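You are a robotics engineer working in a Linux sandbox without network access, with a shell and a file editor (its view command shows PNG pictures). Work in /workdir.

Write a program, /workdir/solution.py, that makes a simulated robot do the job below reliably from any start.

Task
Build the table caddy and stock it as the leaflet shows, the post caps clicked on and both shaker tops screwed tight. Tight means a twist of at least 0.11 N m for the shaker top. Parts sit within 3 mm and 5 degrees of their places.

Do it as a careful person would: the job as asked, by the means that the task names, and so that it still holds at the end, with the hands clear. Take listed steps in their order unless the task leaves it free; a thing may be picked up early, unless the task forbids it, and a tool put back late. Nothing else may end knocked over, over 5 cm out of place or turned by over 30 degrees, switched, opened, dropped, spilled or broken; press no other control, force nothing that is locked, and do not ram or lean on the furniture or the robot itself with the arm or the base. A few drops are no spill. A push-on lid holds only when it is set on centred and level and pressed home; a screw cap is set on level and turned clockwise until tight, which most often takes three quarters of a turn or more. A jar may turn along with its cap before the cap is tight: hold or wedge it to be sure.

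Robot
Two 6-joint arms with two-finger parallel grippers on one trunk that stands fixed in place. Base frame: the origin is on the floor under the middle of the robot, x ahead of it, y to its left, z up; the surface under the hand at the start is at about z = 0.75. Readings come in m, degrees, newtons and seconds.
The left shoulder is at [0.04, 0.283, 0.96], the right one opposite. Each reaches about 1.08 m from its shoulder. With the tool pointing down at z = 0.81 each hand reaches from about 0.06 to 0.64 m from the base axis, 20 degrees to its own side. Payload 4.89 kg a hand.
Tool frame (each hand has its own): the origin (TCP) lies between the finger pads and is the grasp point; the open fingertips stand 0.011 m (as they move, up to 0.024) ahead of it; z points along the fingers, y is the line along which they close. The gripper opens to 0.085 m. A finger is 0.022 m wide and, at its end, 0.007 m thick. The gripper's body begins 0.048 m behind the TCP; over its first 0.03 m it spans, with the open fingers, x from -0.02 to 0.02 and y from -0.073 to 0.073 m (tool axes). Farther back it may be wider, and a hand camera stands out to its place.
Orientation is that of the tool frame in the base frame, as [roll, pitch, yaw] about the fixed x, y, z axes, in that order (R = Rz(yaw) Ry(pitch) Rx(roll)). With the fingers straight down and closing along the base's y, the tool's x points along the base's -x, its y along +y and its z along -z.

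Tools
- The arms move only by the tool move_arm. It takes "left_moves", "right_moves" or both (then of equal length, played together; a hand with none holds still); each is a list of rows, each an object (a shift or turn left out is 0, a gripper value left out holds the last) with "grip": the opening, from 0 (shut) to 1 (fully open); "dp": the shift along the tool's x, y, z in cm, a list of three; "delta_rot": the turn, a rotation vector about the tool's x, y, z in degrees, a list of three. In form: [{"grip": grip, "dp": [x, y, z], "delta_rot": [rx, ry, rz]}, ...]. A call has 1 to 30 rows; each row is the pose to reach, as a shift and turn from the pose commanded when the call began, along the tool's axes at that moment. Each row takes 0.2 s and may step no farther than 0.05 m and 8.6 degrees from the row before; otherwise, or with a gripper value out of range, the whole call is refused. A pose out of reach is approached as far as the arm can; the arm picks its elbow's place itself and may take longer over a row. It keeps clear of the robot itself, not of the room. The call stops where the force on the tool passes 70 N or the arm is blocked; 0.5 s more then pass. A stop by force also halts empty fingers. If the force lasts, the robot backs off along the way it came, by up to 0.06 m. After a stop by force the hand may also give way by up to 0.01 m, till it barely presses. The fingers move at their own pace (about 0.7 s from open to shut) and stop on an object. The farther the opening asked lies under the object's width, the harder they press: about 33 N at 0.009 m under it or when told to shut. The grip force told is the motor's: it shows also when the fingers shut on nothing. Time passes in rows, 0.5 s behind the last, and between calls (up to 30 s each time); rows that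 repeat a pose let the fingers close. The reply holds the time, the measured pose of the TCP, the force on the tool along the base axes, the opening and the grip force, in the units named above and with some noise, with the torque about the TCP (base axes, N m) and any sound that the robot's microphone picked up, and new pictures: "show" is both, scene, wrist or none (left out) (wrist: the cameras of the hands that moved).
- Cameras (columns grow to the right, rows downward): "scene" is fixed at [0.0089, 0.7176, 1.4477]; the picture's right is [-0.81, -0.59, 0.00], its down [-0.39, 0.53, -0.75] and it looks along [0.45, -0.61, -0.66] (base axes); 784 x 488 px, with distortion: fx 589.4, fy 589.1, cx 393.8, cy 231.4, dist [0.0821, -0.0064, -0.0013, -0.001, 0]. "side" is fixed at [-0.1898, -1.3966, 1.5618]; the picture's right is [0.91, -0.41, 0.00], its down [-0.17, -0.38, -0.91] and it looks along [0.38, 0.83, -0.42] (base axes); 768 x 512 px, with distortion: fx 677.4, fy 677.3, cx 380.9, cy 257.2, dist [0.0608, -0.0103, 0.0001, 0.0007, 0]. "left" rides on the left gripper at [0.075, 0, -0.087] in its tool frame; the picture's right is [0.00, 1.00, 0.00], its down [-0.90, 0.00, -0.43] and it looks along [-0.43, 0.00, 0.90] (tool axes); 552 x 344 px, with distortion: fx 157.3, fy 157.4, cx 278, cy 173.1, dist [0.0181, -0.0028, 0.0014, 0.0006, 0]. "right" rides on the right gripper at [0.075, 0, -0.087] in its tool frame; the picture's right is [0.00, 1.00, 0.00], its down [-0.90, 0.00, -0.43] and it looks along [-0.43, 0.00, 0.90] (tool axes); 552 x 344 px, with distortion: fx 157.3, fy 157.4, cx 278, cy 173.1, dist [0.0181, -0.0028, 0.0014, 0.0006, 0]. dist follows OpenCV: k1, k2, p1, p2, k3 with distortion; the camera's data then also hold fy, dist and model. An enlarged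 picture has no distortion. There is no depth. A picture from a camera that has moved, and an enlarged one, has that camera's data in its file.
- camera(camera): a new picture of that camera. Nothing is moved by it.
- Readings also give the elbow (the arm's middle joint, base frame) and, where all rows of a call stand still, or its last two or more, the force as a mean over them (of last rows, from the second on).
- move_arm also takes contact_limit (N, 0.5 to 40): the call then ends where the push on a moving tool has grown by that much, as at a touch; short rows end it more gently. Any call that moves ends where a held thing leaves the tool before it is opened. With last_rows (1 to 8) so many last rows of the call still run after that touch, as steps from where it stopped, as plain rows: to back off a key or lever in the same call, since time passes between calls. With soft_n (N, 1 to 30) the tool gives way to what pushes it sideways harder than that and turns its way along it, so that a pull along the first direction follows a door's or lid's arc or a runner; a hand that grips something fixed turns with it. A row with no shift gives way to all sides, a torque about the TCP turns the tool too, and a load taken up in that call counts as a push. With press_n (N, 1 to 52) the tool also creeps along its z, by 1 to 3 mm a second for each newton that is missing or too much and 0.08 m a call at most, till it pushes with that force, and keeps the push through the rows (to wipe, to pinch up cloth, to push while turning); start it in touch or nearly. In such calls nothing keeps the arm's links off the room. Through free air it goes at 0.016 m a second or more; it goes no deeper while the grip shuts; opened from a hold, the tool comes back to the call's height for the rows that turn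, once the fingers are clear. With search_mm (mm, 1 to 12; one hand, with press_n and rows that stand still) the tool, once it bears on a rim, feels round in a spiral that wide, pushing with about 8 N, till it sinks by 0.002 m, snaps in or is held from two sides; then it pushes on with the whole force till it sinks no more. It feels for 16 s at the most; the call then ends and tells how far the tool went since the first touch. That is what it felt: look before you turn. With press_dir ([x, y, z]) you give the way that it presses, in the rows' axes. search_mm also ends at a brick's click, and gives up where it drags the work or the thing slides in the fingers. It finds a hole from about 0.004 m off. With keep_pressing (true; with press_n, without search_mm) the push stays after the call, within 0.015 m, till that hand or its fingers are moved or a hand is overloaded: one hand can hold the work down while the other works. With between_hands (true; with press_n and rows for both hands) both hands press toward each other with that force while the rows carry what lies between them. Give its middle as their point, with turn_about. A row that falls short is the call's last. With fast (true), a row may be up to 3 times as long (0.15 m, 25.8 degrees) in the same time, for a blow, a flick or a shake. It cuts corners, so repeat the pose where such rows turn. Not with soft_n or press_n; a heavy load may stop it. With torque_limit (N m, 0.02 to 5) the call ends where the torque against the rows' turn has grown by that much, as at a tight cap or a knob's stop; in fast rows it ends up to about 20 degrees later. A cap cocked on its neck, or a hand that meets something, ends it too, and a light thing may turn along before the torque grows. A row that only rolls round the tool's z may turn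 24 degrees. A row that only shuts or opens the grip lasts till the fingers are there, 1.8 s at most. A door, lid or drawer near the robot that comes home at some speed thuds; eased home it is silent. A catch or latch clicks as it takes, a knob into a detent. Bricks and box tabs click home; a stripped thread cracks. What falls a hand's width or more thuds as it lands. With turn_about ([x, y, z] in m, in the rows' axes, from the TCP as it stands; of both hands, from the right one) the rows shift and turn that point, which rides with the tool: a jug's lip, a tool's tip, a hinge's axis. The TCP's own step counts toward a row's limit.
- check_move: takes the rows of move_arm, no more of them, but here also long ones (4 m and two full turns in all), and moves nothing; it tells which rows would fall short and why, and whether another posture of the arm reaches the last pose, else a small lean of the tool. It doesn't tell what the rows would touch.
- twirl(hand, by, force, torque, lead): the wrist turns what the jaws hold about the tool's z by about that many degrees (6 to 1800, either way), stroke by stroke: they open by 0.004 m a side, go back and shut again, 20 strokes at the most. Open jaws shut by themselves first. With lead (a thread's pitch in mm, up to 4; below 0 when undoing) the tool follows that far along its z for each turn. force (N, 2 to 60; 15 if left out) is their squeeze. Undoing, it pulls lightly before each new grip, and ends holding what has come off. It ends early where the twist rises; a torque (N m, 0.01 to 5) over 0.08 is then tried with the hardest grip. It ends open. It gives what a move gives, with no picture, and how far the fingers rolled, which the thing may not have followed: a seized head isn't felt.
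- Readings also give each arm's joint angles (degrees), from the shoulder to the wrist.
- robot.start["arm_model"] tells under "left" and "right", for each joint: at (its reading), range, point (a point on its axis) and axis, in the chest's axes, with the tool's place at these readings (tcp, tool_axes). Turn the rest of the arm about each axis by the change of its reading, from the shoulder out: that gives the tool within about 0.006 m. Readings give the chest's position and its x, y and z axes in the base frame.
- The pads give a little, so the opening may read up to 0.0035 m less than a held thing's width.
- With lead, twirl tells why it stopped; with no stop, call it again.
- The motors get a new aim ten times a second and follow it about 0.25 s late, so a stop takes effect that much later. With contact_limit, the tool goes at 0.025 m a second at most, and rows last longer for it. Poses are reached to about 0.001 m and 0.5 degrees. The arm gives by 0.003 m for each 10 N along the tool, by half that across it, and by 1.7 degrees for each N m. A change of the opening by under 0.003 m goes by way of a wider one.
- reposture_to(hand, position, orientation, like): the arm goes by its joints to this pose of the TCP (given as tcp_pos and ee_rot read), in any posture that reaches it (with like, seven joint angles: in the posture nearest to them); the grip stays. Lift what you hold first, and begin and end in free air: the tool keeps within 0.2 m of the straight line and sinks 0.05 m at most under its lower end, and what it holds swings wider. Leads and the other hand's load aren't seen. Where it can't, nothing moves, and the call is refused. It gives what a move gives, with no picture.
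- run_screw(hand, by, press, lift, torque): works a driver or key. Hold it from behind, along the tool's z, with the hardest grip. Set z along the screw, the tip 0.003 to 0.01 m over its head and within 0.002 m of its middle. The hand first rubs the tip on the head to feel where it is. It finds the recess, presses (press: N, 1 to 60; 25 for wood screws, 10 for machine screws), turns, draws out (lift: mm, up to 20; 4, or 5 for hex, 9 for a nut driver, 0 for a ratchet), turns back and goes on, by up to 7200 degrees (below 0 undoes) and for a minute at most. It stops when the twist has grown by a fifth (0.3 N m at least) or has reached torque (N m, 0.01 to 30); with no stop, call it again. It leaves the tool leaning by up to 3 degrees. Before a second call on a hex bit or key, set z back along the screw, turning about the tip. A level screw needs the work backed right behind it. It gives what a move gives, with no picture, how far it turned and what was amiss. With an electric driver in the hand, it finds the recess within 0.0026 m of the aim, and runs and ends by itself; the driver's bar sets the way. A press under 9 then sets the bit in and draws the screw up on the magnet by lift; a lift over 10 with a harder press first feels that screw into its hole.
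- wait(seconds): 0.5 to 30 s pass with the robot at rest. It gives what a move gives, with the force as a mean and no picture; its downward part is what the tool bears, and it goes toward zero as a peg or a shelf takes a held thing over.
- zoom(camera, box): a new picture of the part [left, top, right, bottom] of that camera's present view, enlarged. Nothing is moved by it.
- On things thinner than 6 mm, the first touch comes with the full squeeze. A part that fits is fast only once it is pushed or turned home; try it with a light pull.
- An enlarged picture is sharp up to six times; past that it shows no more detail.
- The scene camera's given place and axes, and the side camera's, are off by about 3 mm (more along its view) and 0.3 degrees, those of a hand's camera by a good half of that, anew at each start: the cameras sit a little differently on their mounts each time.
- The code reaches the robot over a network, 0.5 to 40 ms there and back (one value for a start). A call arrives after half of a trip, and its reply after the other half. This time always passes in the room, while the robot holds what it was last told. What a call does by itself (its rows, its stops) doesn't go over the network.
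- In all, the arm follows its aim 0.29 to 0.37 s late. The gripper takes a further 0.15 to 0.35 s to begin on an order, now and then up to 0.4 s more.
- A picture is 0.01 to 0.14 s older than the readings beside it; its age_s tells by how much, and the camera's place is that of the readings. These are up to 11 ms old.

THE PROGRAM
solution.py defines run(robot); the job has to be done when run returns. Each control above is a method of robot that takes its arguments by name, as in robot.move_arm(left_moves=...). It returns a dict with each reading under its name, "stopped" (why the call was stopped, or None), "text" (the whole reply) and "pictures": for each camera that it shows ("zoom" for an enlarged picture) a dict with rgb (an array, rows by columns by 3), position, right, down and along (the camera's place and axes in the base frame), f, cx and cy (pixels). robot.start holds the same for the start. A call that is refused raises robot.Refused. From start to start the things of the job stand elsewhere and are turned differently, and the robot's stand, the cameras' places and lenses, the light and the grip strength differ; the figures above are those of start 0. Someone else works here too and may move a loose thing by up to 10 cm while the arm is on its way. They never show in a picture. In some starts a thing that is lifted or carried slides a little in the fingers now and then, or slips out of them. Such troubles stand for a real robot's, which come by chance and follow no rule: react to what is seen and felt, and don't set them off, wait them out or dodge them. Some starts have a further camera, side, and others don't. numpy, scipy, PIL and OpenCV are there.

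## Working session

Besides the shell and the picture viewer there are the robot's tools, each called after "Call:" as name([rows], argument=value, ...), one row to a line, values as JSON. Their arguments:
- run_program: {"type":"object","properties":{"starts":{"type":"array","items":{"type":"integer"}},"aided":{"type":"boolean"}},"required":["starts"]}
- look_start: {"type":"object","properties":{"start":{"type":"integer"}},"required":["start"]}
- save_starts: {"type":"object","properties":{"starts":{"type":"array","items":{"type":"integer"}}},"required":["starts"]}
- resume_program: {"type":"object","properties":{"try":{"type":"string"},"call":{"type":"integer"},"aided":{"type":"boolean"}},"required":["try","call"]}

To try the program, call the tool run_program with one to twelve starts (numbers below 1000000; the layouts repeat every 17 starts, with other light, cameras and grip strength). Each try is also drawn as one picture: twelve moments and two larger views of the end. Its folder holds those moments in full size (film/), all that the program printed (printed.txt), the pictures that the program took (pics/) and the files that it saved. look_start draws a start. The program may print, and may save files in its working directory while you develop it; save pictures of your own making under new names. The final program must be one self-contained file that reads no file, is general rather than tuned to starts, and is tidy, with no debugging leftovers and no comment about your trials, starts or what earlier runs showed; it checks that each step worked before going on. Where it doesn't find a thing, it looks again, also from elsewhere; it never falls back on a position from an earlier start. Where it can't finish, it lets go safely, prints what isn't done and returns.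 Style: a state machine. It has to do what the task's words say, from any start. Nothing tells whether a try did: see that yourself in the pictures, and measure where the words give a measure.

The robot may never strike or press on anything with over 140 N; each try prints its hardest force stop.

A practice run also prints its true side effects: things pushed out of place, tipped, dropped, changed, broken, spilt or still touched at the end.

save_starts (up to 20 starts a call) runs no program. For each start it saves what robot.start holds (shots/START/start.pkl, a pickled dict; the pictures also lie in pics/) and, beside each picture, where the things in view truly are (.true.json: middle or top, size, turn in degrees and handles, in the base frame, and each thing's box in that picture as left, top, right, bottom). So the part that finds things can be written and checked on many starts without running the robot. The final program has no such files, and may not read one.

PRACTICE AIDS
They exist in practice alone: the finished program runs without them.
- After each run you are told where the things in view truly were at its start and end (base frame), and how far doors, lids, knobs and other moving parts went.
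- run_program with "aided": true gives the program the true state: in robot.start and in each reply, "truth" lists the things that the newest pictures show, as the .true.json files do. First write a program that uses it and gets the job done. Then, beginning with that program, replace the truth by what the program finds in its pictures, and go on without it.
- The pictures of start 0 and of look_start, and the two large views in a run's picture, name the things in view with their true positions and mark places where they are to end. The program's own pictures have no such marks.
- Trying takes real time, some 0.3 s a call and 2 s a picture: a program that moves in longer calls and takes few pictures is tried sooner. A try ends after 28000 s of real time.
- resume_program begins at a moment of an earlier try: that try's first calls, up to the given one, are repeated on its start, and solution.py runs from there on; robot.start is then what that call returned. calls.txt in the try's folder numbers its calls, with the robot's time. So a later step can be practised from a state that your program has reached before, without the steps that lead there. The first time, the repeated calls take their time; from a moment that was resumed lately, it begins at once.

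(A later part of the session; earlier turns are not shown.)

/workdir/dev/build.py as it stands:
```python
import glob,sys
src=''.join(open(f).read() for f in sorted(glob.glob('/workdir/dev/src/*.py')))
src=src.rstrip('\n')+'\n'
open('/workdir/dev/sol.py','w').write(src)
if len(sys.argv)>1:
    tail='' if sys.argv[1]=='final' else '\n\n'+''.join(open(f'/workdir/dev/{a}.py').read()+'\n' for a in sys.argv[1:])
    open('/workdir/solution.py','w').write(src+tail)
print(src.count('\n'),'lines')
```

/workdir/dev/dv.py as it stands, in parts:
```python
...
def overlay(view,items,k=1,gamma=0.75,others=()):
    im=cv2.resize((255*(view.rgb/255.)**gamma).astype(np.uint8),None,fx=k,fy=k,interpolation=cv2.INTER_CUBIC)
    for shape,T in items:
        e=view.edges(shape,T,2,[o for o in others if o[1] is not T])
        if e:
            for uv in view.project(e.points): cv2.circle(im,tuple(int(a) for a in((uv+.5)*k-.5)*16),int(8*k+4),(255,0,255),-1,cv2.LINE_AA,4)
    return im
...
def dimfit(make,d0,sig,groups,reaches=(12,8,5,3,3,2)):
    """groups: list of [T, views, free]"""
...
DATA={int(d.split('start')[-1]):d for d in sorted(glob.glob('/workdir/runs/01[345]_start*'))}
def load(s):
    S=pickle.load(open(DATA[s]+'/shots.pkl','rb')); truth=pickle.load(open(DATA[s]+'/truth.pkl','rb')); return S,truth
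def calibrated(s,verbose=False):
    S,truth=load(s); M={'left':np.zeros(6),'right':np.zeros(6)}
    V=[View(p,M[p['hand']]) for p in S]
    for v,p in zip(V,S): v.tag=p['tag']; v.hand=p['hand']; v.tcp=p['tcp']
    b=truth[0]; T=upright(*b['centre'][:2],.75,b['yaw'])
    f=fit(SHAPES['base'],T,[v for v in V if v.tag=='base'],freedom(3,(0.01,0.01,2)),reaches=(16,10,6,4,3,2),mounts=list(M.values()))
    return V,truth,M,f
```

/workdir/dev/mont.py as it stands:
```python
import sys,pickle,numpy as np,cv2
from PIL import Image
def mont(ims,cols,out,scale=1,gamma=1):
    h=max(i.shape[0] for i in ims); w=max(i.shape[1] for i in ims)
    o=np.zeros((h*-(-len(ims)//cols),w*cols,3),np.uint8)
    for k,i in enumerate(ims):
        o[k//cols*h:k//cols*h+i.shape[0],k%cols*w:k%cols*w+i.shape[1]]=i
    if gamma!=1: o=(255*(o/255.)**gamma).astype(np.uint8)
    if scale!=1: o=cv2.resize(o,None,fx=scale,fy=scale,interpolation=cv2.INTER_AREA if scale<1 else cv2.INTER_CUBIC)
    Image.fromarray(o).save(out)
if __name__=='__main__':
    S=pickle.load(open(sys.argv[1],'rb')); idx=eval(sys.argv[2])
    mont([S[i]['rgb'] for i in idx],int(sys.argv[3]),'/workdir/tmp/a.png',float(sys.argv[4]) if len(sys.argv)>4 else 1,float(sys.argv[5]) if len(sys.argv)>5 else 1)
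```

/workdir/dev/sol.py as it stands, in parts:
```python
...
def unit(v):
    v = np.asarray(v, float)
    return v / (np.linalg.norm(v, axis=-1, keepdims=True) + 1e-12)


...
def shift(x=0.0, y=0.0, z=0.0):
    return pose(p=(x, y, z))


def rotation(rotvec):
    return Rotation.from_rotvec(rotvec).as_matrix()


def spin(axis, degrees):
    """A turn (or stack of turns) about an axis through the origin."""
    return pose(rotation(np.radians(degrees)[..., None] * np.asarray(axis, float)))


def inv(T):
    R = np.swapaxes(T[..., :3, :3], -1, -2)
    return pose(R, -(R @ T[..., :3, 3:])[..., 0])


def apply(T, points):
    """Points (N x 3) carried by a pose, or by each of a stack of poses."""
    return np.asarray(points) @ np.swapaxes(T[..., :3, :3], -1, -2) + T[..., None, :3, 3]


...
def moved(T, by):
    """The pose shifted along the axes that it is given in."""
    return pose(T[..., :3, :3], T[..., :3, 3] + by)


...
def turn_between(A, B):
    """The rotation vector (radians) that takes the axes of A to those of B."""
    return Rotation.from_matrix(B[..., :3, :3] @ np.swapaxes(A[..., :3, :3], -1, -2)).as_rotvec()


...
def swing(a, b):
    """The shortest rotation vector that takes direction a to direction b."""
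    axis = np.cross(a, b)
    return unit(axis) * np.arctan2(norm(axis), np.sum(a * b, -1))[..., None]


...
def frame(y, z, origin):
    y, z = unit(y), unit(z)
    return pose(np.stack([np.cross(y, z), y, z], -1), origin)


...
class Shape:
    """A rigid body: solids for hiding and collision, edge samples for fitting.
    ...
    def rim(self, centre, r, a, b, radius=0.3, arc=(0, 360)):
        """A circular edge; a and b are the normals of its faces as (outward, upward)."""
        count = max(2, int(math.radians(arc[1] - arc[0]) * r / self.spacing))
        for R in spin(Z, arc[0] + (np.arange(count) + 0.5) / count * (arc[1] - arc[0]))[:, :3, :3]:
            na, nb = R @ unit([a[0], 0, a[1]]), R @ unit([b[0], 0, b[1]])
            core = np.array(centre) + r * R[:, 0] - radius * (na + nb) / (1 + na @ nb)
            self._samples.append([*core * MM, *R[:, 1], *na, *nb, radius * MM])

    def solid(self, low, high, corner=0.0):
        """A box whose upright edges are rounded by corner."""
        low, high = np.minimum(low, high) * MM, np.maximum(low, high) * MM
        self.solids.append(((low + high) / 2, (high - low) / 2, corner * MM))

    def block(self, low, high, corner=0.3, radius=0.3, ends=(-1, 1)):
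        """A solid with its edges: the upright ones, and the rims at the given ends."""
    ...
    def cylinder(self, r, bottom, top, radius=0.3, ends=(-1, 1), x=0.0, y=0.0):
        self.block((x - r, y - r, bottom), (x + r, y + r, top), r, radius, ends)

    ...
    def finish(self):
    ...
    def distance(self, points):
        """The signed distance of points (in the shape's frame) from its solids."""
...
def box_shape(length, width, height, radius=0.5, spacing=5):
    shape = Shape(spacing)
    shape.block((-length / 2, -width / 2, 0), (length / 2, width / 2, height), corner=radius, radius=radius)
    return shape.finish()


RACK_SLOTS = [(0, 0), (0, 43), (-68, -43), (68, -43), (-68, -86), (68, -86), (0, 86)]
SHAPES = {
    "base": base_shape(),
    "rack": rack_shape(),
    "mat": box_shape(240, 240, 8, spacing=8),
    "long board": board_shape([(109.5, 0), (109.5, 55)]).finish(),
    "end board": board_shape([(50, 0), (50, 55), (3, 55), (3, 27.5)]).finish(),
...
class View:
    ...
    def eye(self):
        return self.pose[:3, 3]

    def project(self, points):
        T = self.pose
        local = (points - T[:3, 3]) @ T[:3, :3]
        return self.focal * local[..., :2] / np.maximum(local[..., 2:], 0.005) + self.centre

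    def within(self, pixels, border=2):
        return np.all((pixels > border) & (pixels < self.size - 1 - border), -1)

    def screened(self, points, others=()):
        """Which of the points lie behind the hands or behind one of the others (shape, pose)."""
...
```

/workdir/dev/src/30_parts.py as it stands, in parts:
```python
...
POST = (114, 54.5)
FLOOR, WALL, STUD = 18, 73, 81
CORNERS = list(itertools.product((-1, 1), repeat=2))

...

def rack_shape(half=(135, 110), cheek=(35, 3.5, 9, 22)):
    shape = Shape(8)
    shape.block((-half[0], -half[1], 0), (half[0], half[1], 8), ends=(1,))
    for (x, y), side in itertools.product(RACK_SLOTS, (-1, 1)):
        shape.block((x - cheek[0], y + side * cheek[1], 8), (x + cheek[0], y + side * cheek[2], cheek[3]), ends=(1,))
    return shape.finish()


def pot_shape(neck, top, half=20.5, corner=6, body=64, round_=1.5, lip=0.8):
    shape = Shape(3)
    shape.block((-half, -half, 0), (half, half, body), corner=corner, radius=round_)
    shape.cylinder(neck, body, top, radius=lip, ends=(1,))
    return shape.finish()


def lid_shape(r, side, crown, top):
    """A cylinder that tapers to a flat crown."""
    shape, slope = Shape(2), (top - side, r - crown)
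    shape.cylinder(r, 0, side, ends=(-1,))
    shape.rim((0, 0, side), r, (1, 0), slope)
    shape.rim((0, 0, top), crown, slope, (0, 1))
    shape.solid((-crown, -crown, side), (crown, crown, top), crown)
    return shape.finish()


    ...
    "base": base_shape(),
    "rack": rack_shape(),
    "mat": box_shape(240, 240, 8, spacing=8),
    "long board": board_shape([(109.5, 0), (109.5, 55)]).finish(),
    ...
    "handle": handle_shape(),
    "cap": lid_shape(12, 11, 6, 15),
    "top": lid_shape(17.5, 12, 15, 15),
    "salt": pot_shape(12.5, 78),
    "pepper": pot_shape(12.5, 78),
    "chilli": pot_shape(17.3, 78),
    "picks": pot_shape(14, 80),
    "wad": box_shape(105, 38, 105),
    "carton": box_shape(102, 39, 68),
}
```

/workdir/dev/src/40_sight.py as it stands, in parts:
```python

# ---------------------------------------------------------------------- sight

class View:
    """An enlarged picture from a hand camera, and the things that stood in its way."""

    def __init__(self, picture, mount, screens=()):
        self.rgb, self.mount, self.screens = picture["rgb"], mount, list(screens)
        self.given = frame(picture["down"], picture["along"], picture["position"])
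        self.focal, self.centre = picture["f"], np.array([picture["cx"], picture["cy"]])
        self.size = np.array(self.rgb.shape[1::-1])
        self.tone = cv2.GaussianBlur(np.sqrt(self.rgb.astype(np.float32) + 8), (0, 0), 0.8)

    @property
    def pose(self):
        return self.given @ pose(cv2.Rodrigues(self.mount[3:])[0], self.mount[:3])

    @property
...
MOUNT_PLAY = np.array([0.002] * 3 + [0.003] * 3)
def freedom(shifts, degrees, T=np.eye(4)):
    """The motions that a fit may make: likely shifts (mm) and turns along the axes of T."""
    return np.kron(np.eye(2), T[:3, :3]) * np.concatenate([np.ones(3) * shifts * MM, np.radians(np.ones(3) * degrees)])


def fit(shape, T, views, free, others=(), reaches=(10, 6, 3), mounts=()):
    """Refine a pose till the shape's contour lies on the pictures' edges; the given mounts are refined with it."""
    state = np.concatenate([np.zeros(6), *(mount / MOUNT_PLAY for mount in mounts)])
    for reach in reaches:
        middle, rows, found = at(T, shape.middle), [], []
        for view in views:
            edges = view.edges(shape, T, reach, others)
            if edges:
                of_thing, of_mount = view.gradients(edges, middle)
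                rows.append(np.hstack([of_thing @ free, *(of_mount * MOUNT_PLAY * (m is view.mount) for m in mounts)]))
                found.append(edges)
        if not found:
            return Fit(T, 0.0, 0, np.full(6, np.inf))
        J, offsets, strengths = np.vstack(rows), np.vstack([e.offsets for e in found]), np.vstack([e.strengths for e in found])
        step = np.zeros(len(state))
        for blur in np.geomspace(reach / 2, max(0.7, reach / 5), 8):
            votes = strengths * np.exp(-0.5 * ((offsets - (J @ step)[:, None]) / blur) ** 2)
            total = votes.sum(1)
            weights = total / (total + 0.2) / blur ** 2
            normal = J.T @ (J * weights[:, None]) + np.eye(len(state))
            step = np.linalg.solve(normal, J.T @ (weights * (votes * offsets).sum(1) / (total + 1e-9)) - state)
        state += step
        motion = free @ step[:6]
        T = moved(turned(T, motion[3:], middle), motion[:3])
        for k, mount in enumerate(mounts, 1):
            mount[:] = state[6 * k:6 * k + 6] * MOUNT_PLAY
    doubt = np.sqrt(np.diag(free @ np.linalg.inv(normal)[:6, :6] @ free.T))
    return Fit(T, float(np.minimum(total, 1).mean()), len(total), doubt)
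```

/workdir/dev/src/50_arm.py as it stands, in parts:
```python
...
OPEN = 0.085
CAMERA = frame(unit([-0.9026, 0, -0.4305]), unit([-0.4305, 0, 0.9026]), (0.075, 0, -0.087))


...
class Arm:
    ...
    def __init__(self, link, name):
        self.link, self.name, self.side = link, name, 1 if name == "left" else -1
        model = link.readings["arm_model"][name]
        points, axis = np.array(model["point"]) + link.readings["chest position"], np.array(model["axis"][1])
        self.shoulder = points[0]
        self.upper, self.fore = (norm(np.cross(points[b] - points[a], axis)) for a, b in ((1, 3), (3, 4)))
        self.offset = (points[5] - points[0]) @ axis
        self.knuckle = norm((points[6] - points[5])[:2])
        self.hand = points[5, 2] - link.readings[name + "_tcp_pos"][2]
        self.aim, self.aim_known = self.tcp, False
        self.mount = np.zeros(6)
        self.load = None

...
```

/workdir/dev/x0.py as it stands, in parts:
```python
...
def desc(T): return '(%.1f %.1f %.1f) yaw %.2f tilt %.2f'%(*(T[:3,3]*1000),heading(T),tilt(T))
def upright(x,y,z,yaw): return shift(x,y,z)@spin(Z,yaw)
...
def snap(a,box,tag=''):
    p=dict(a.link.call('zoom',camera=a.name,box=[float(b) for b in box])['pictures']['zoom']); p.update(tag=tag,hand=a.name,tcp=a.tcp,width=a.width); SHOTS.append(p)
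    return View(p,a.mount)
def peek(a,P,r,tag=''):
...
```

```bash
cd /workdir; python3 - <<'EOF'
import re
s=open('dev/src/40_sight.py').read()
s=s.replace('''class View:
    """An enlarged picture from a hand camera, and the things that stood in its way."""

    def __init__(self, picture, mount, screens=()):
        self.rgb, self.mount, self.screens = picture["rgb"], mount, list(screens)
        self.given = frame(picture["down"], picture["along"], picture["position"])
''','''class Camera:
    """What is known of a hand camera's errors: how it sits on its mount, and the bias of its given place."""

    def __init__(self):
        self.mount, self.bias, self.count = np.zeros(6), np.zeros(6), 0

    def compare(self, given, tcp):
        nominal = tcp @ CAMERA
        self.count += 1
        self.bias += (np.r_[(nominal - given)[:3, 3], turn_between(given, nominal)] - self.bias) / self.count

    def correct(self, given):
        steady = pose(cv2.Rodrigues(self.bias[3:])[0] @ given[:3, :3], given[:3, 3] + self.bias[:3])
        return steady @ pose(cv2.Rodrigues(self.mount[3:])[0], self.mount[:3])


class View:
    """An enlarged picture from a hand camera, and the things that stood in its way."""

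    def __init__(self, picture, camera, tcp, screens=()):
        self.rgb, self.camera, self.screens = picture["rgb"], camera, list(screens)
        self.given = frame(picture["down"], picture["along"], picture["position"])
        camera.compare(self.given, tcp)
''')
s=s.replace("return self.given @ pose(cv2.Rodrigues(self.mount[3:])[0], self.mount[:3])","return self.camera.correct(self.given)")
s=s.replace("mounts=()):","cameras=()):").replace("the given mounts are refined with it","the given cameras are refined with it")
s=s.replace("(mount / MOUNT_PLAY for mount in mounts)","(camera.mount / MOUNT_PLAY for camera in cameras)")
s=s.replace("(m is view.mount) for m in mounts","(c is view.camera) for c in cameras")
s=s.replace("""for k, mount in enumerate(mounts, 1):
            mount[:] =""","""for k, camera in enumerate(cameras, 1):
            camera.mount =""")
s=s.replace('''# ---------------------------------------------------------------------- sight
''','''# ---------------------------------------------------------------------- sight

CAMERA = frame(unit([-0.9026, 0, -0.4305]), unit([-0.4305, 0, 0.9026]), (0.075, 0, -0.087))

''')
open('dev/src/40_sight.py','w').write(s)
s=open('dev/src/50_arm.py').read()
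s=s.replace("CAMERA = frame(unit([-0.9026, 0, -0.4305]), unit([-0.4305, 0, 0.9026]), (0.075, 0, -0.087))\n","").replace("self.mount = np.zeros(6)","self.camera = Camera()")
open('dev/src/50_arm.py','w').write(s)
s=open('dev/x0.py').read().replace("View(p,a.mount)","View(p,a.camera,a.tcp)"); open('dev/x0.py','w').write(s)
s=open('dev/dv.py').read()
s=s[:s.index('def calibrated')]+'''def views(S,C=None):
    C=C or {'left':Camera(),'right':Camera()}; V=[]
    for p in S:
        T=p['tcp'] if not isinstance(p['tcp'],tuple) else pose(p['tcp'][1],p['tcp'][0])
        v=View(p,C[p['hand']],T); v.tag=p['tag']; v.hand=p['hand']; v.tcp=T; V.append(v)
    return V,C
def calibrated(s):
    S,truth=load(s); V,C=views(S)
    b=truth[0]; T=upright(*b['centre'][:2],.75,b['yaw'])
    f=fit(SHAPES['base'],T,[v for v in V if v.tag=='base'],freedom((1,1,.2),(0.01,0.01,2)),reaches=(16,10,6,4,3,2),cameras=list(C.values()))
    return V,truth,C,f
'''
open('dev/dv.py','w').write(s)
EOF
python3 dev/build.py; cat > tmp/t2.py <<'EOF'
import sys; sys.path.insert(0,'/workdir/dev')
from dv import *
V,C=views(pickle.load(open('runs/016_start0/shots.pkl','rb')))
V8,_=views(pickle.load(open('runs/008_start0/shots.pkl','rb')),C)
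f=fit(SHAPES['base'],upright(.48,.125,.75,-90.3),[v for v in V if v.tag=='post'],freedom((3,3,1),(.01,.01,2)),reaches=(16,10,6,4,3,3),cameras=list(C.values())); print(desc(f.pose))
tg=lambda t:[v for v in V if v.tag==t]
flat=freedom((3,3,.05),(.01,.01,3)); ims=[]
def show(sh,g,n=3): ims.extend(overlay(v,[(sh,g[0])]) for v in g[1][:n])
g=[upright(.353,.069,.75,111),tg('salt')+V8[:4],flat]; g2=[upright(.343,.198,.75,100),V8[4:7],flat]
sh=dimfit(pot_shape,[12.5,78,20.5,6,64,1.5,.8],[1,2,1,1,2,.5,.3],[g,g2]); show(sh,g,2)
g=[upright(.312,-.217,.758,-173),tg('chilli')+V8[17:20],flat]; sh=dimfit(pot_shape,[17.3,78,20.5,6,64,1.5,.8],[1,2,1,1,2,.5,.3],[g]); show(sh,g,2)
g=[upright(.319,-.377,.75,61),tg('picks')+V8[14:17],flat]; sh=dimfit(pot_shape,[14,80,20.5,6,64,1.5,.8],[1,2,1,1,2,.5,.3],[g]); show(sh,g,2)
g=[upright(.427,-.363,.75,0),tg('cap')+V8[20:23],flat]; sh=dimfit(lid_shape,[12,11,6,15],[1,1,2,1],[g],(20,12,8,5,3,3)); show(sh,g,3)
mont(ims,3,'tmp/a.png')
mont([v.rgb for v in tg('top1')+tg('top2')+tg('mat')[:1]],3,'tmp/b.png',0.8)
EOF
python3 tmp/t2.py
```

```text
605 lines
(480.3 125.3 749.7) yaw -90.27 tilt 0.05
dims [13.23 76.33 20.41  5.73 64.43  0.62  1.12] +- [0.03 0.06 0.02 0.08 0.05 0.09 0.15] support 0.58 ['(352.7 69.2 750.2) yaw 110.54 tilt 0.01', '(343.8 198.1 750.1) yaw 99.02 tilt 0.00']
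dims [16.7  76.69 20.24  5.65 64.    0.47  1.39] +- [0.03 0.08 0.02 0.1  0.07 0.11 0.16] support 0.59 ['(311.8 -217.2 758.1) yaw -172.65 tilt 0.00']
dims [11.89 80.56 20.6   6.72 64.46  1.02  1.5 ] +- [0.04 0.1  0.03 0.12 0.08 0.13 0.18] support 0.56 ['(318.7 -376.8 750.1) yaw 60.69 tilt 0.00']
dims [11.99 10.75  8.33 14.52] +- [0.01 0.04 0.03 0.05] support 0.40 ['(426.9 -363.1 749.8) yaw -8.83 tilt 0.00']
```

View /workdir/tmp/a.png

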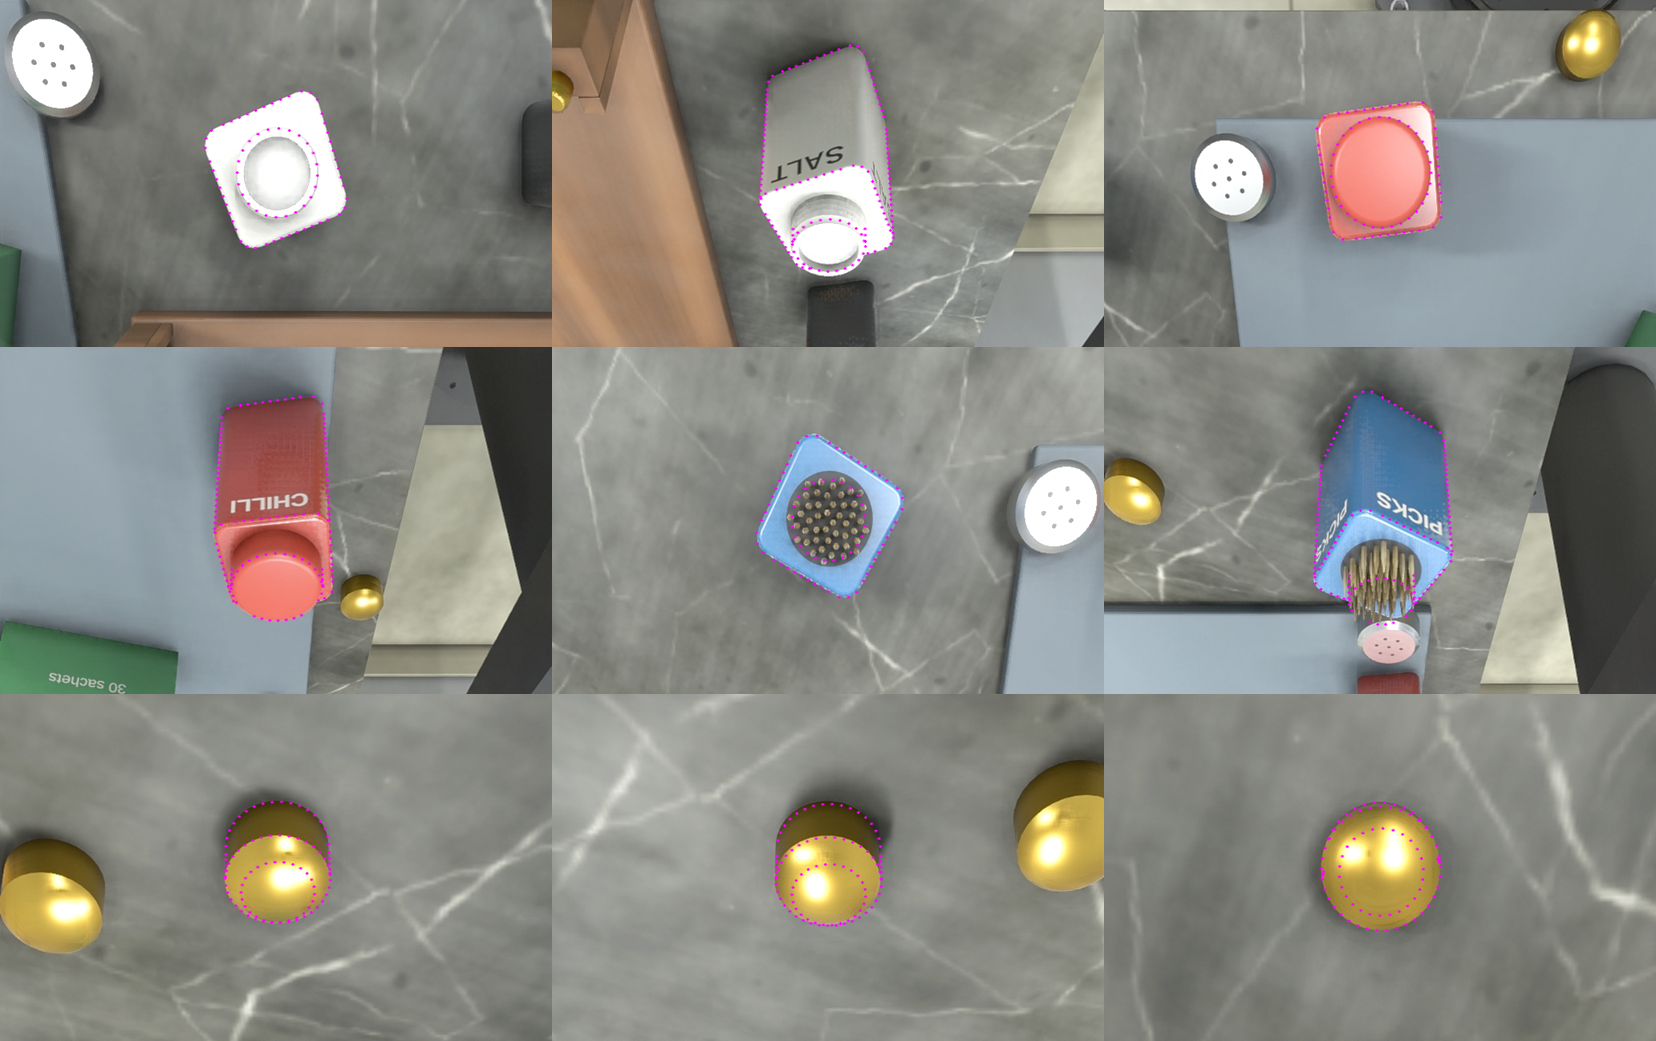

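View /workdir/tmp/b.png

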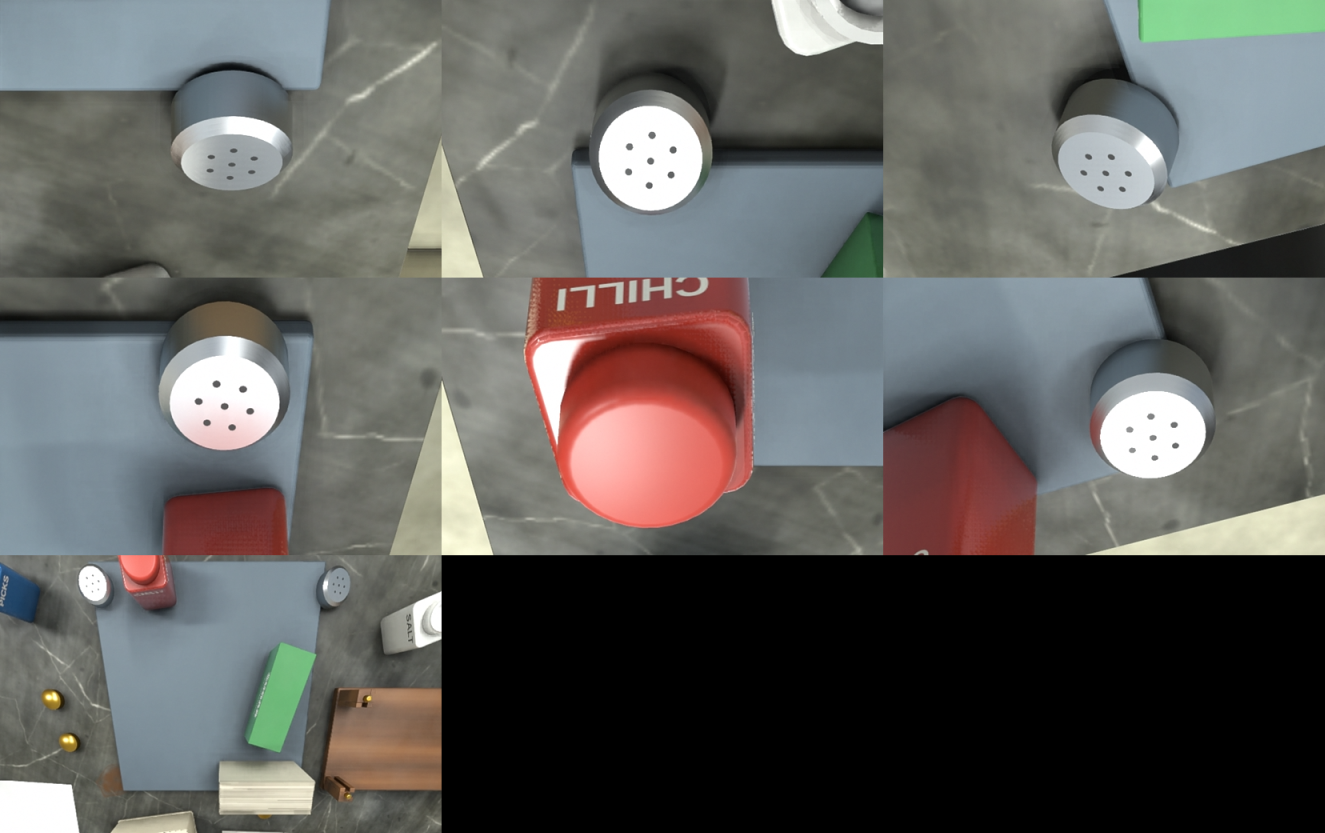

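```bash
cd /workdir; cat > tmp/t2.py <<'EOF'
import sys; sys.path.insert(0,'/workdir/dev')
from dv import *
import sol
V,C=views(pickle.load(open('runs/016_start0/shots.pkl','rb')))
V8,_=views(pickle.load(open('runs/008_start0/shots.pkl','rb')),C)
VS,_=views(load(0)[0],C)
f=fit(SHAPES['base'],upright(.48,.125,.75,-90.3),[v for v in V if v.tag=='post'],freedom((3,3,1),(.01,.01,2)),reaches=(16,10,6,4,3,3),cameras=list(C.values()))
tg=lambda t,W=V:[v for v in W if v.tag==t]
flat=freedom((3,3,.05),(.01,.01,3)); ims=[]
def show(sh,g,n=3): ims.extend(overlay(v,[(sh,g[0])]) for v in g[1][:n])
def pot(neck,top,bore):
    s=Shape(3); s.block((-20.4,-20.4,0),(20.4,20.4,64.3),corner=5.8,radius=.7); s.cylinder(neck,64.3,top,radius=.4,ends=(1,)); s.rim((0,0,top),bore,(-1,0),(0,1)); return s.finish()
g=[upright(.3527,.0692,.75,110.5),tg('salt')+V8[:4],flat]; g2=[upright(.3438,.1981,.75,99),V8[4:7],flat]
sh=dimfit(pot,[13.2,78,11.2],[1,1,1],[g,g2],(4,3,2,2)); show(sh,g2,2)
def tri(vs,px):
    A=np.zeros((3,3));b=np.zeros(3)
    for v,p in zip(vs,px):
        d=unit(v.pose[:3,:3]@np.r_[(np.array(p)-v.centre)/v.focal,1]); M=np.eye(3)-np.outer(d,d); A+=M; b+=M@v.eye
    return np.linalg.solve(A,b)
G=[]
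for vs,px,n in((tg('top1'),[(290,206),(261,201),(280,219)],(0,.3,1)),([tg('top2')[0],tg('top2')[2]],[(281,161),(337,200)],(0,-.2,1))):
    P=tri(vs,px); T=pose(rotation(swing(Z,unit(n))),P)@shift(z=-.019); print(P); G.append([T,vs,freedom(3,(10,10,.1))])
sh=dimfit(lid_shape,[17.3,15,14.5,19],[1,2,1,2],G,(20,12,8,5,3,3)); show(sh,G[0],3); show(sh,G[1],1)
g=[upright(.425,-.145,.75,0),tg('mat')+VS[8:13],freedom((10,10,.05),(.01,.01,2))]
sh=dimfit(lambda a,b,c:box_shape(a,b,c,spacing=8),[240,220,8],[20,20,1],[g],(24,16,8,5,3,3)); show(sh,g,1)
for n,T,d in(('carton',upright(.428,-.081,.758,-16),[102,39,68]),('wad',upright(.525,-.095,.758,90),[105,38,105])):
    g=[T,tg(n)+tg('sugar sachet carton' if n=='carton' else 'cream napkin wad',VS),flat]; sh=dimfit(box_shape,d,[1,1,1],[g])
def rack(hx,y0,y1,cx,c0,c1,ch):
    s=Shape(8); s.block((-hx,y0,0),(hx,y1,8),ends=(1,))
    for (x,y),side in itertools.product(RACK_SLOTS,(-1,1)): s.block((x-cx,y+side*c0,8),(x+cx,y+side*c1,ch),ends=(1,))
    return s.finish()
R=tg('rack',VS)+V8[7:14]; L=fit(SHAPES['long board'],upright(.431,.397,.758,-5),R,freedom(2,1)).pose; print(desc(L))
for n,T in (('handle',upright(.438,.483,.758,-5)@spin(X,2)),('long board',upright(.435,.44,.758,-5)),('end board',upright(.36,.359,.758,-5)),('end board',upright(.496,.349,.758,-5)),('divider',upright(.357,.316,.758,-5)),('divider',upright(.492,.306,.758,-5))):
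    g=fit(SHAPES[n],T,R,freedom(2,1)); print(n,desc(inv(L)@g.pose),'%.2f'%g.support)
g=[moved(L,-Z*.008),R,freedom(.3,(.01,.01,.2))]; sh=dimfit(rack,[135,-110,110,35,3.5,9,22],[10,10,10,5,1,2,2],[g],(16,10,6,4,3)); show(sh,g,2)
mont(ims,3,'tmp/a.png')
EOF
python3 tmp/t2.py
```

```text
dims [13.07 78.03 10.76] +- [0.02 0.04 0.02] support 0.61 ['(352.7 69.2 750.3) yaw 110.59 tilt 0.01', '(343.7 198.0 750.1) yaw 98.92 tilt 0.00']
[ 0.31 -0.02  0.77]
[ 0.31 -0.28  0.77]
dims [17.49 13.16 14.56 16.29] +- [0.01 0.01 0.01 0.03] support 0.67 ['(314.8 -22.2 754.8) yaw -0.01 tilt 18.16', '(314.2 -282.0 757.2) yaw 0.04 tilt 0.12']
dims [257.92 234.92   8.28] +- [0.15 0.16 0.23] support 0.46 ['(419.7 -149.0 750.0) yaw 0.06 tilt 0.00']
dims [101.75  38.83  67.46] +- [0.06 0.04 0.07] support 0.60 ['(427.8 -81.2 757.9) yaw -16.30 tilt 0.00']
dims [103.57  37.94 103.72] +- [0.06 0.04 0.07] support 0.67 ['(525.2 -95.1 758.0) yaw 90.00 tilt 0.00']
(431.3 397.3 758.0) yaw -4.53 tilt 0.77
handle (-0.2 85.3 -1.0) yaw -0.06 tilt 1.27 0.57
long board (0.0 43.2 -0.6) yaw -0.07 tilt 0.21 0.58
end board (-68.2 -42.7 0.6) yaw 0.26 tilt 0.30 0.55
end board (68.0 -43.8 0.4) yaw -0.18 tilt 0.86 0.55
divider (-68.2 -86.2 1.1) yaw 0.05 tilt 0.39 0.55
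divider (67.9 -86.7 1.0) yaw 0.04 tilt 0.64 0.55
dims [ 129.55 -110.55  108.26   33.36   -0.08    0.12   20.2 ] +- [0.05 0.06 0.1  0.07 0.03 0.03 0.08] support 0.36 ['(431.1 397.9 749.3) yaw -4.48 tilt 0.76']
```

View /workdir/tmp/a.png

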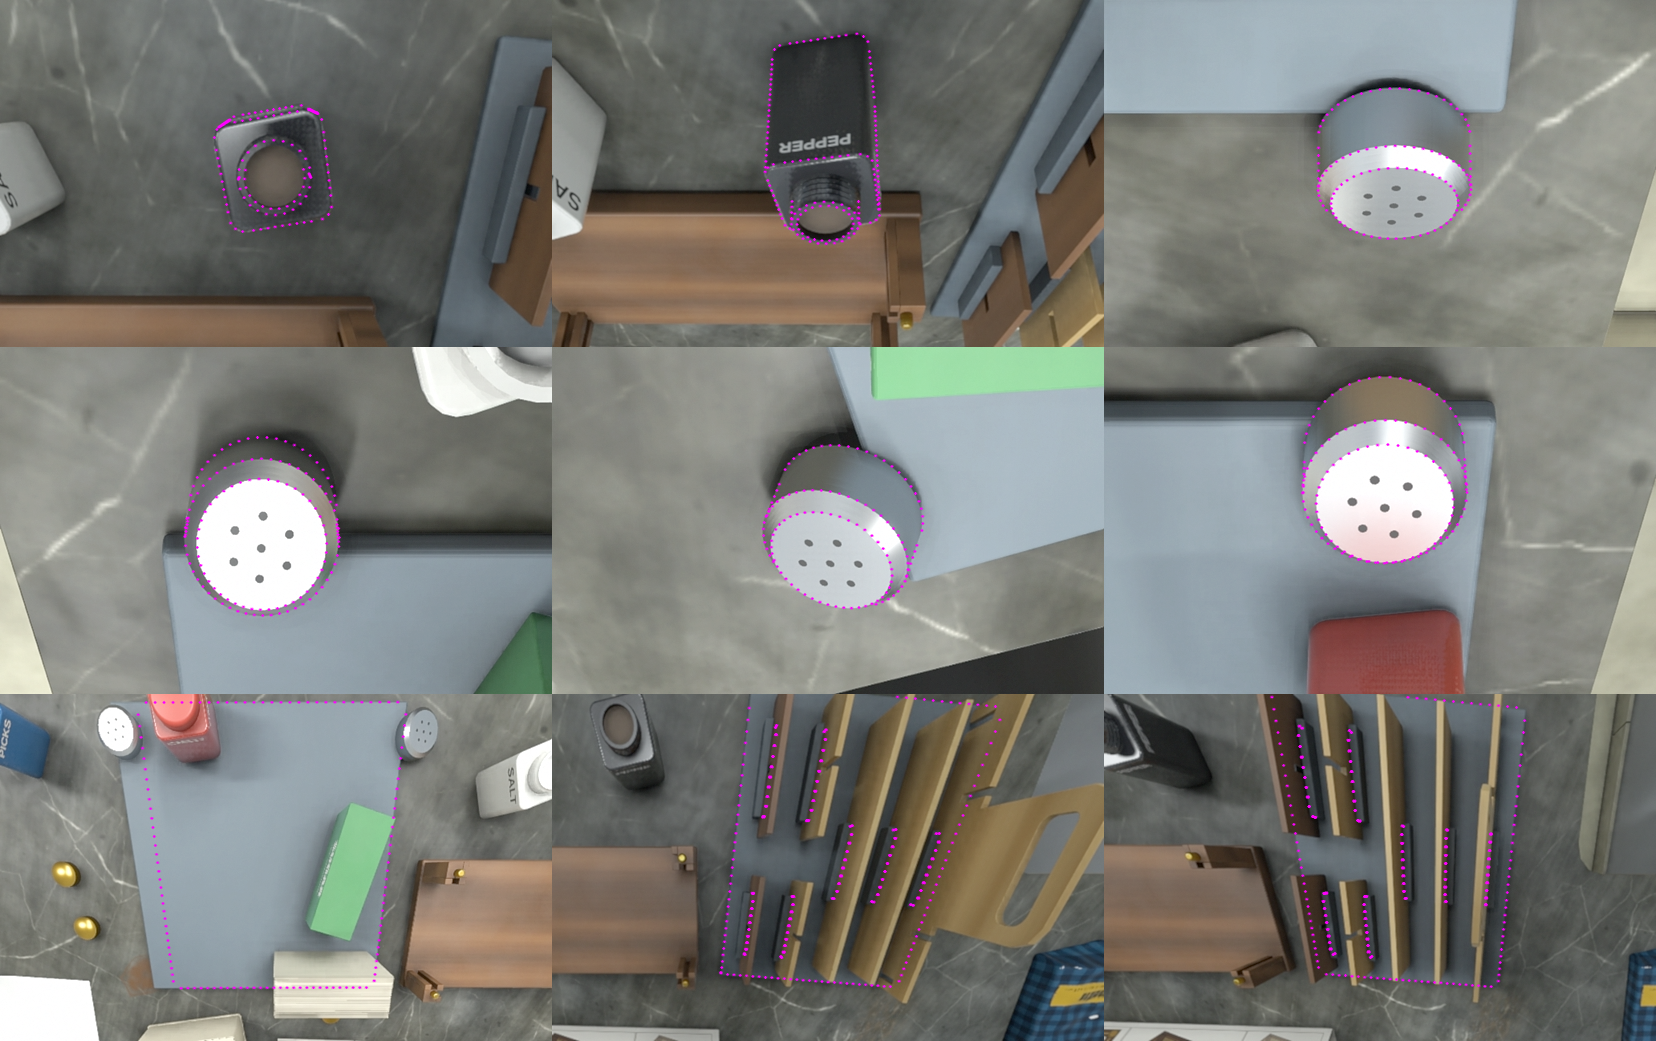

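```bash
cd /workdir; python3 - <<'EOF'
s=open('dev/src/30_parts.py').read()
a=s.index('def rack_shape'); b=s.index('def lid_shape')
s=s[:a]+'''def pot_shape(neck, top, bore=None):
    shape = Shape(3)
    shape.block((-20.4, -20.4, 0), (20.4, 20.4, SHOULDER), corner=5.8, radius=0.7)
    if top > NECK:
        shape.rim((0, 0, SHOULDER), bore, (-1, 0), (0, 1))
        shape.solid((-neck, -neck, SHOULDER), (neck, neck, top), neck)
    else:
        shape.cylinder(neck, SHOULDER, top, radius=0.4 if bore else 1.4, ends=(1,))
        if bore:
            shape.rim((0, 0, top), bore, (-1, 0), (0, 1))
    return shape.finish()


'''+s[b:]
s=s.replace("FLOOR, WALL, STUD = 18, 73, 81","FLOOR, WALL, STUD = 18, 73, 81\nSHOULDER, NECK = 64.3, 78")
s=s.replace('''    "rack": rack_shape(),
''','''    "rack": box_shape(259, 217, 8, spacing=8),
''').replace("box_shape(240, 240, 8","box_shape(258, 258, 8").replace("lid_shape(12, 11, 6, 15)","lid_shape(12, 10.8, 8.3, 14.5)").replace("lid_shape(17.5, 12, 15, 15)","lid_shape(17.5, 13.2, 14.55, 16.3)")
s=s.replace('pot_shape(12.5, 78)','pot_shape(13.1, NECK, 10.8)').replace('pot_shape(17.3, 78)','pot_shape(16.7, 76.7)').replace('pot_shape(14, 80)','pot_shape(13, 80, 15)').replace("box_shape(105, 38, 105)","box_shape(104, 38, 104)").replace("box_shape(102, 39, 68)","box_shape(101.8, 38.9, 67.5)")
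open('dev/src/30_parts.py','w').write(s)
EOF
python3 dev/build.py; cat >> dev/dv.py <<'EOF'
NAMES={'caddy base':'base','handle board':'handle','long board':'long board','end board':'end board','cross divider':'divider','salt pot':'salt','pepper pot':'pepper','chilli pot':'chilli','toothpick pot':'picks','sugar sachet carton':'carton','cream napkin wad':'wad','post cap':'cap'}
def truth_poses(truth):
    out=[]
    for t in truth:
        n=NAMES[t['name']]; sh=SHAPES[n]; T=upright(*t['centre'],t['yaw']+(180 if n=='wad' else 0))@shift(z=-sh.middle[2])
        out.append((n,T,abs(t['tilt']-(90 if n=='wad' else 0))<4))
    return out
EOF
cat > tmp/t2.py <<'EOF'
import sys; sys.path.insert(0,'/workdir/dev')
from dv import *
D={}; rng=np.random.default_rng(0)
for s in sorted(DATA):
    V,truth,C,f=calibrated(s); TP=truth_poses(truth); oth=[(SHAPES[n],T) for n,T,ok in TP]
    W=[t for t in TP if t[0]=='wad'][0][1]
    cast={h:np.median(np.concatenate([np.log(v.rgb[::4,150:400:4]+4.).reshape(-1,3) for v in V if v.tag=='survey' and v.hand==h])@np.array([[1,0],[-1,-1],[0,1]]),0) for h in C}
    print(s,cast['left'],cast['right'],end='; ')
    for v in V:
        lg=np.log(cv2.GaussianBlur(v.rgb,(0,0),1)+4.); F=np.dstack([lg[...,0]-lg[...,1]-cast[v.hand][0],lg[...,2]-lg[...,1]-cast[v.hand][1],lg.mean(2)-np.median(lg.mean(2))])
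        if v.tag=='survey': D.setdefault('all',[]).append(F[::12,::12].reshape(-1,3))
        for k,(n,T,ok) in enumerate(TP+[('mat',W@shift(0,.1,-.008),True)]):
            if not ok: continue
            sh=SHAPES[n]; P=rng.uniform(sh.low,sh.high,(150,3)); P=P[sh.distance(P)<-.0015]
            if n=='mat': P=P*[.3,.3,1]
            if not len(P): continue
            P=apply(T,P); uv=v.project(P); m=v.within(uv)&~v.screened(P,oth[:k]+oth[k+1:]); uv=uv[m].round().astype(int)
            D.setdefault(n,[]).append(F[uv[:,1],uv[:,0]])
print()
for n in D:
    A=np.concatenate(D[n]); print('%-11s'%n,len(A),*[np.percentile(A[:,k],[5,25,50,75,95]) for k in range(3)])
EOF
python3 tmp/t2.py
```

```text
604 lines
0 [-0.03 -0.06] [-0.01 -0.06]; 18 [ 0.03 -0.04] [ 0.01 -0.03]; 19 [ 0.   -0.07] [ 0.01 -0.07]; 20 [ 0.04 -0.1 ] [ 0.01 -0.11]; 21 [-0.01 -0.07] [ 0.05 -0.1 ]; 22 [-0.06 -0.03] [ 0.02 -0.07]; 23 [-0.02 -0.01] [-0.04  0.02]; 24 [-0.08 -0.06] [ 0.01 -0.1 ]; 25 [ 0.05 -0.08] [ 0.02 -0.07]; 26 [-0.01  0.  ] [-0.02 -0.02]; 27 [-0.11  0.  ] [-0.04 -0.03]; 28 [-0.01 -0.08] [-0.01 -0.04]; 29 [-0.03 -0.1 ] [ 0.07 -0.13]; 30 [-0.07 -0.02] [-0.02 -0.05]; 31 [ 0.02 -0.07] [-0.01 -0.05]; 32 [-0.01 -0.08] [ 0.   -0.09]; 33 [-0.06 -0.09] [-0.01 -0.07]; 
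all         362848 [-0.1  -0.01  0.    0.02  0.21] [-0.18 -0.07 -0.01  0.03  0.13] [-1.06 -0.24 -0.    0.3   0.81]
base        6570 [0.18 0.22 0.25 0.28 0.33] [-0.27 -0.17 -0.13 -0.09 -0.06] [-0.58 -0.01  0.11  0.2   0.33]
handle      3726 [0.12 0.16 0.18 0.22 0.26] [-0.47 -0.37 -0.31 -0.27 -0.16] [-0.54 -0.2   0.03  0.34  0.61]
long board  13159 [0.14 0.17 0.22 0.25 0.29] [-0.48 -0.41 -0.35 -0.28 -0.22] [-0.69 -0.41 -0.13  0.36  0.69]
end board   13515 [0.08 0.18 0.2  0.23 0.27] [-0.45 -0.37 -0.32 -0.27 -0.07] [-0.73 -0.4  -0.2   0.11  0.54]
divider     15955 [-0.01  0.21  0.25  0.3   0.37] [-0.34 -0.22 -0.14 -0.09  0.09] [-0.98 -0.62 -0.4  -0.17  0.2 ]
salt        18277 [-0.02 -0.    0.    0.01  0.03] [-0.01  0.02  0.03  0.04  0.06] [0.06 0.43 0.75 0.9  1.06]
pepper      14242 [-0.12 -0.02 -0.    0.04  0.14] [-0.07 -0.    0.06  0.09  0.15] [-1.05 -0.54 -0.23 -0.03  0.55]
chilli      15000 [0.28 0.58 0.72 0.84 1.  ] [-0.15 -0.06 -0.02  0.01  0.09] [-0.65 -0.25  0.04  0.25  0.47]
picks       13988 [-0.52 -0.35 -0.18  0.07  0.13] [-0.26 -0.1   0.24  0.35  0.42] [-0.83 -0.53 -0.25  0.09  0.49]
carton      19383 [-0.53 -0.51 -0.49 -0.47 -0.32] [-0.39 -0.37 -0.35 -0.34 -0.17] [-0.54  0.05  0.16  0.23  0.37]
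wad         18553 [0.02 0.04 0.04 0.05 0.06] [-0.08 -0.06 -0.05 -0.05 -0.04] [0.02 0.41 0.54 0.65 0.79]
cap         17285 [0.06 0.17 0.23 0.25 0.27] [-1.1  -1.02 -0.94 -0.73 -0.4 ] [-0.63 -0.23 -0.03  0.4   0.82]
mat         10922 [-0.12 -0.1  -0.1  -0.09 -0.08] [0.1  0.12 0.12 0.13 0.14] [-0.31 -0.03  0.08  0.18  0.27]
```

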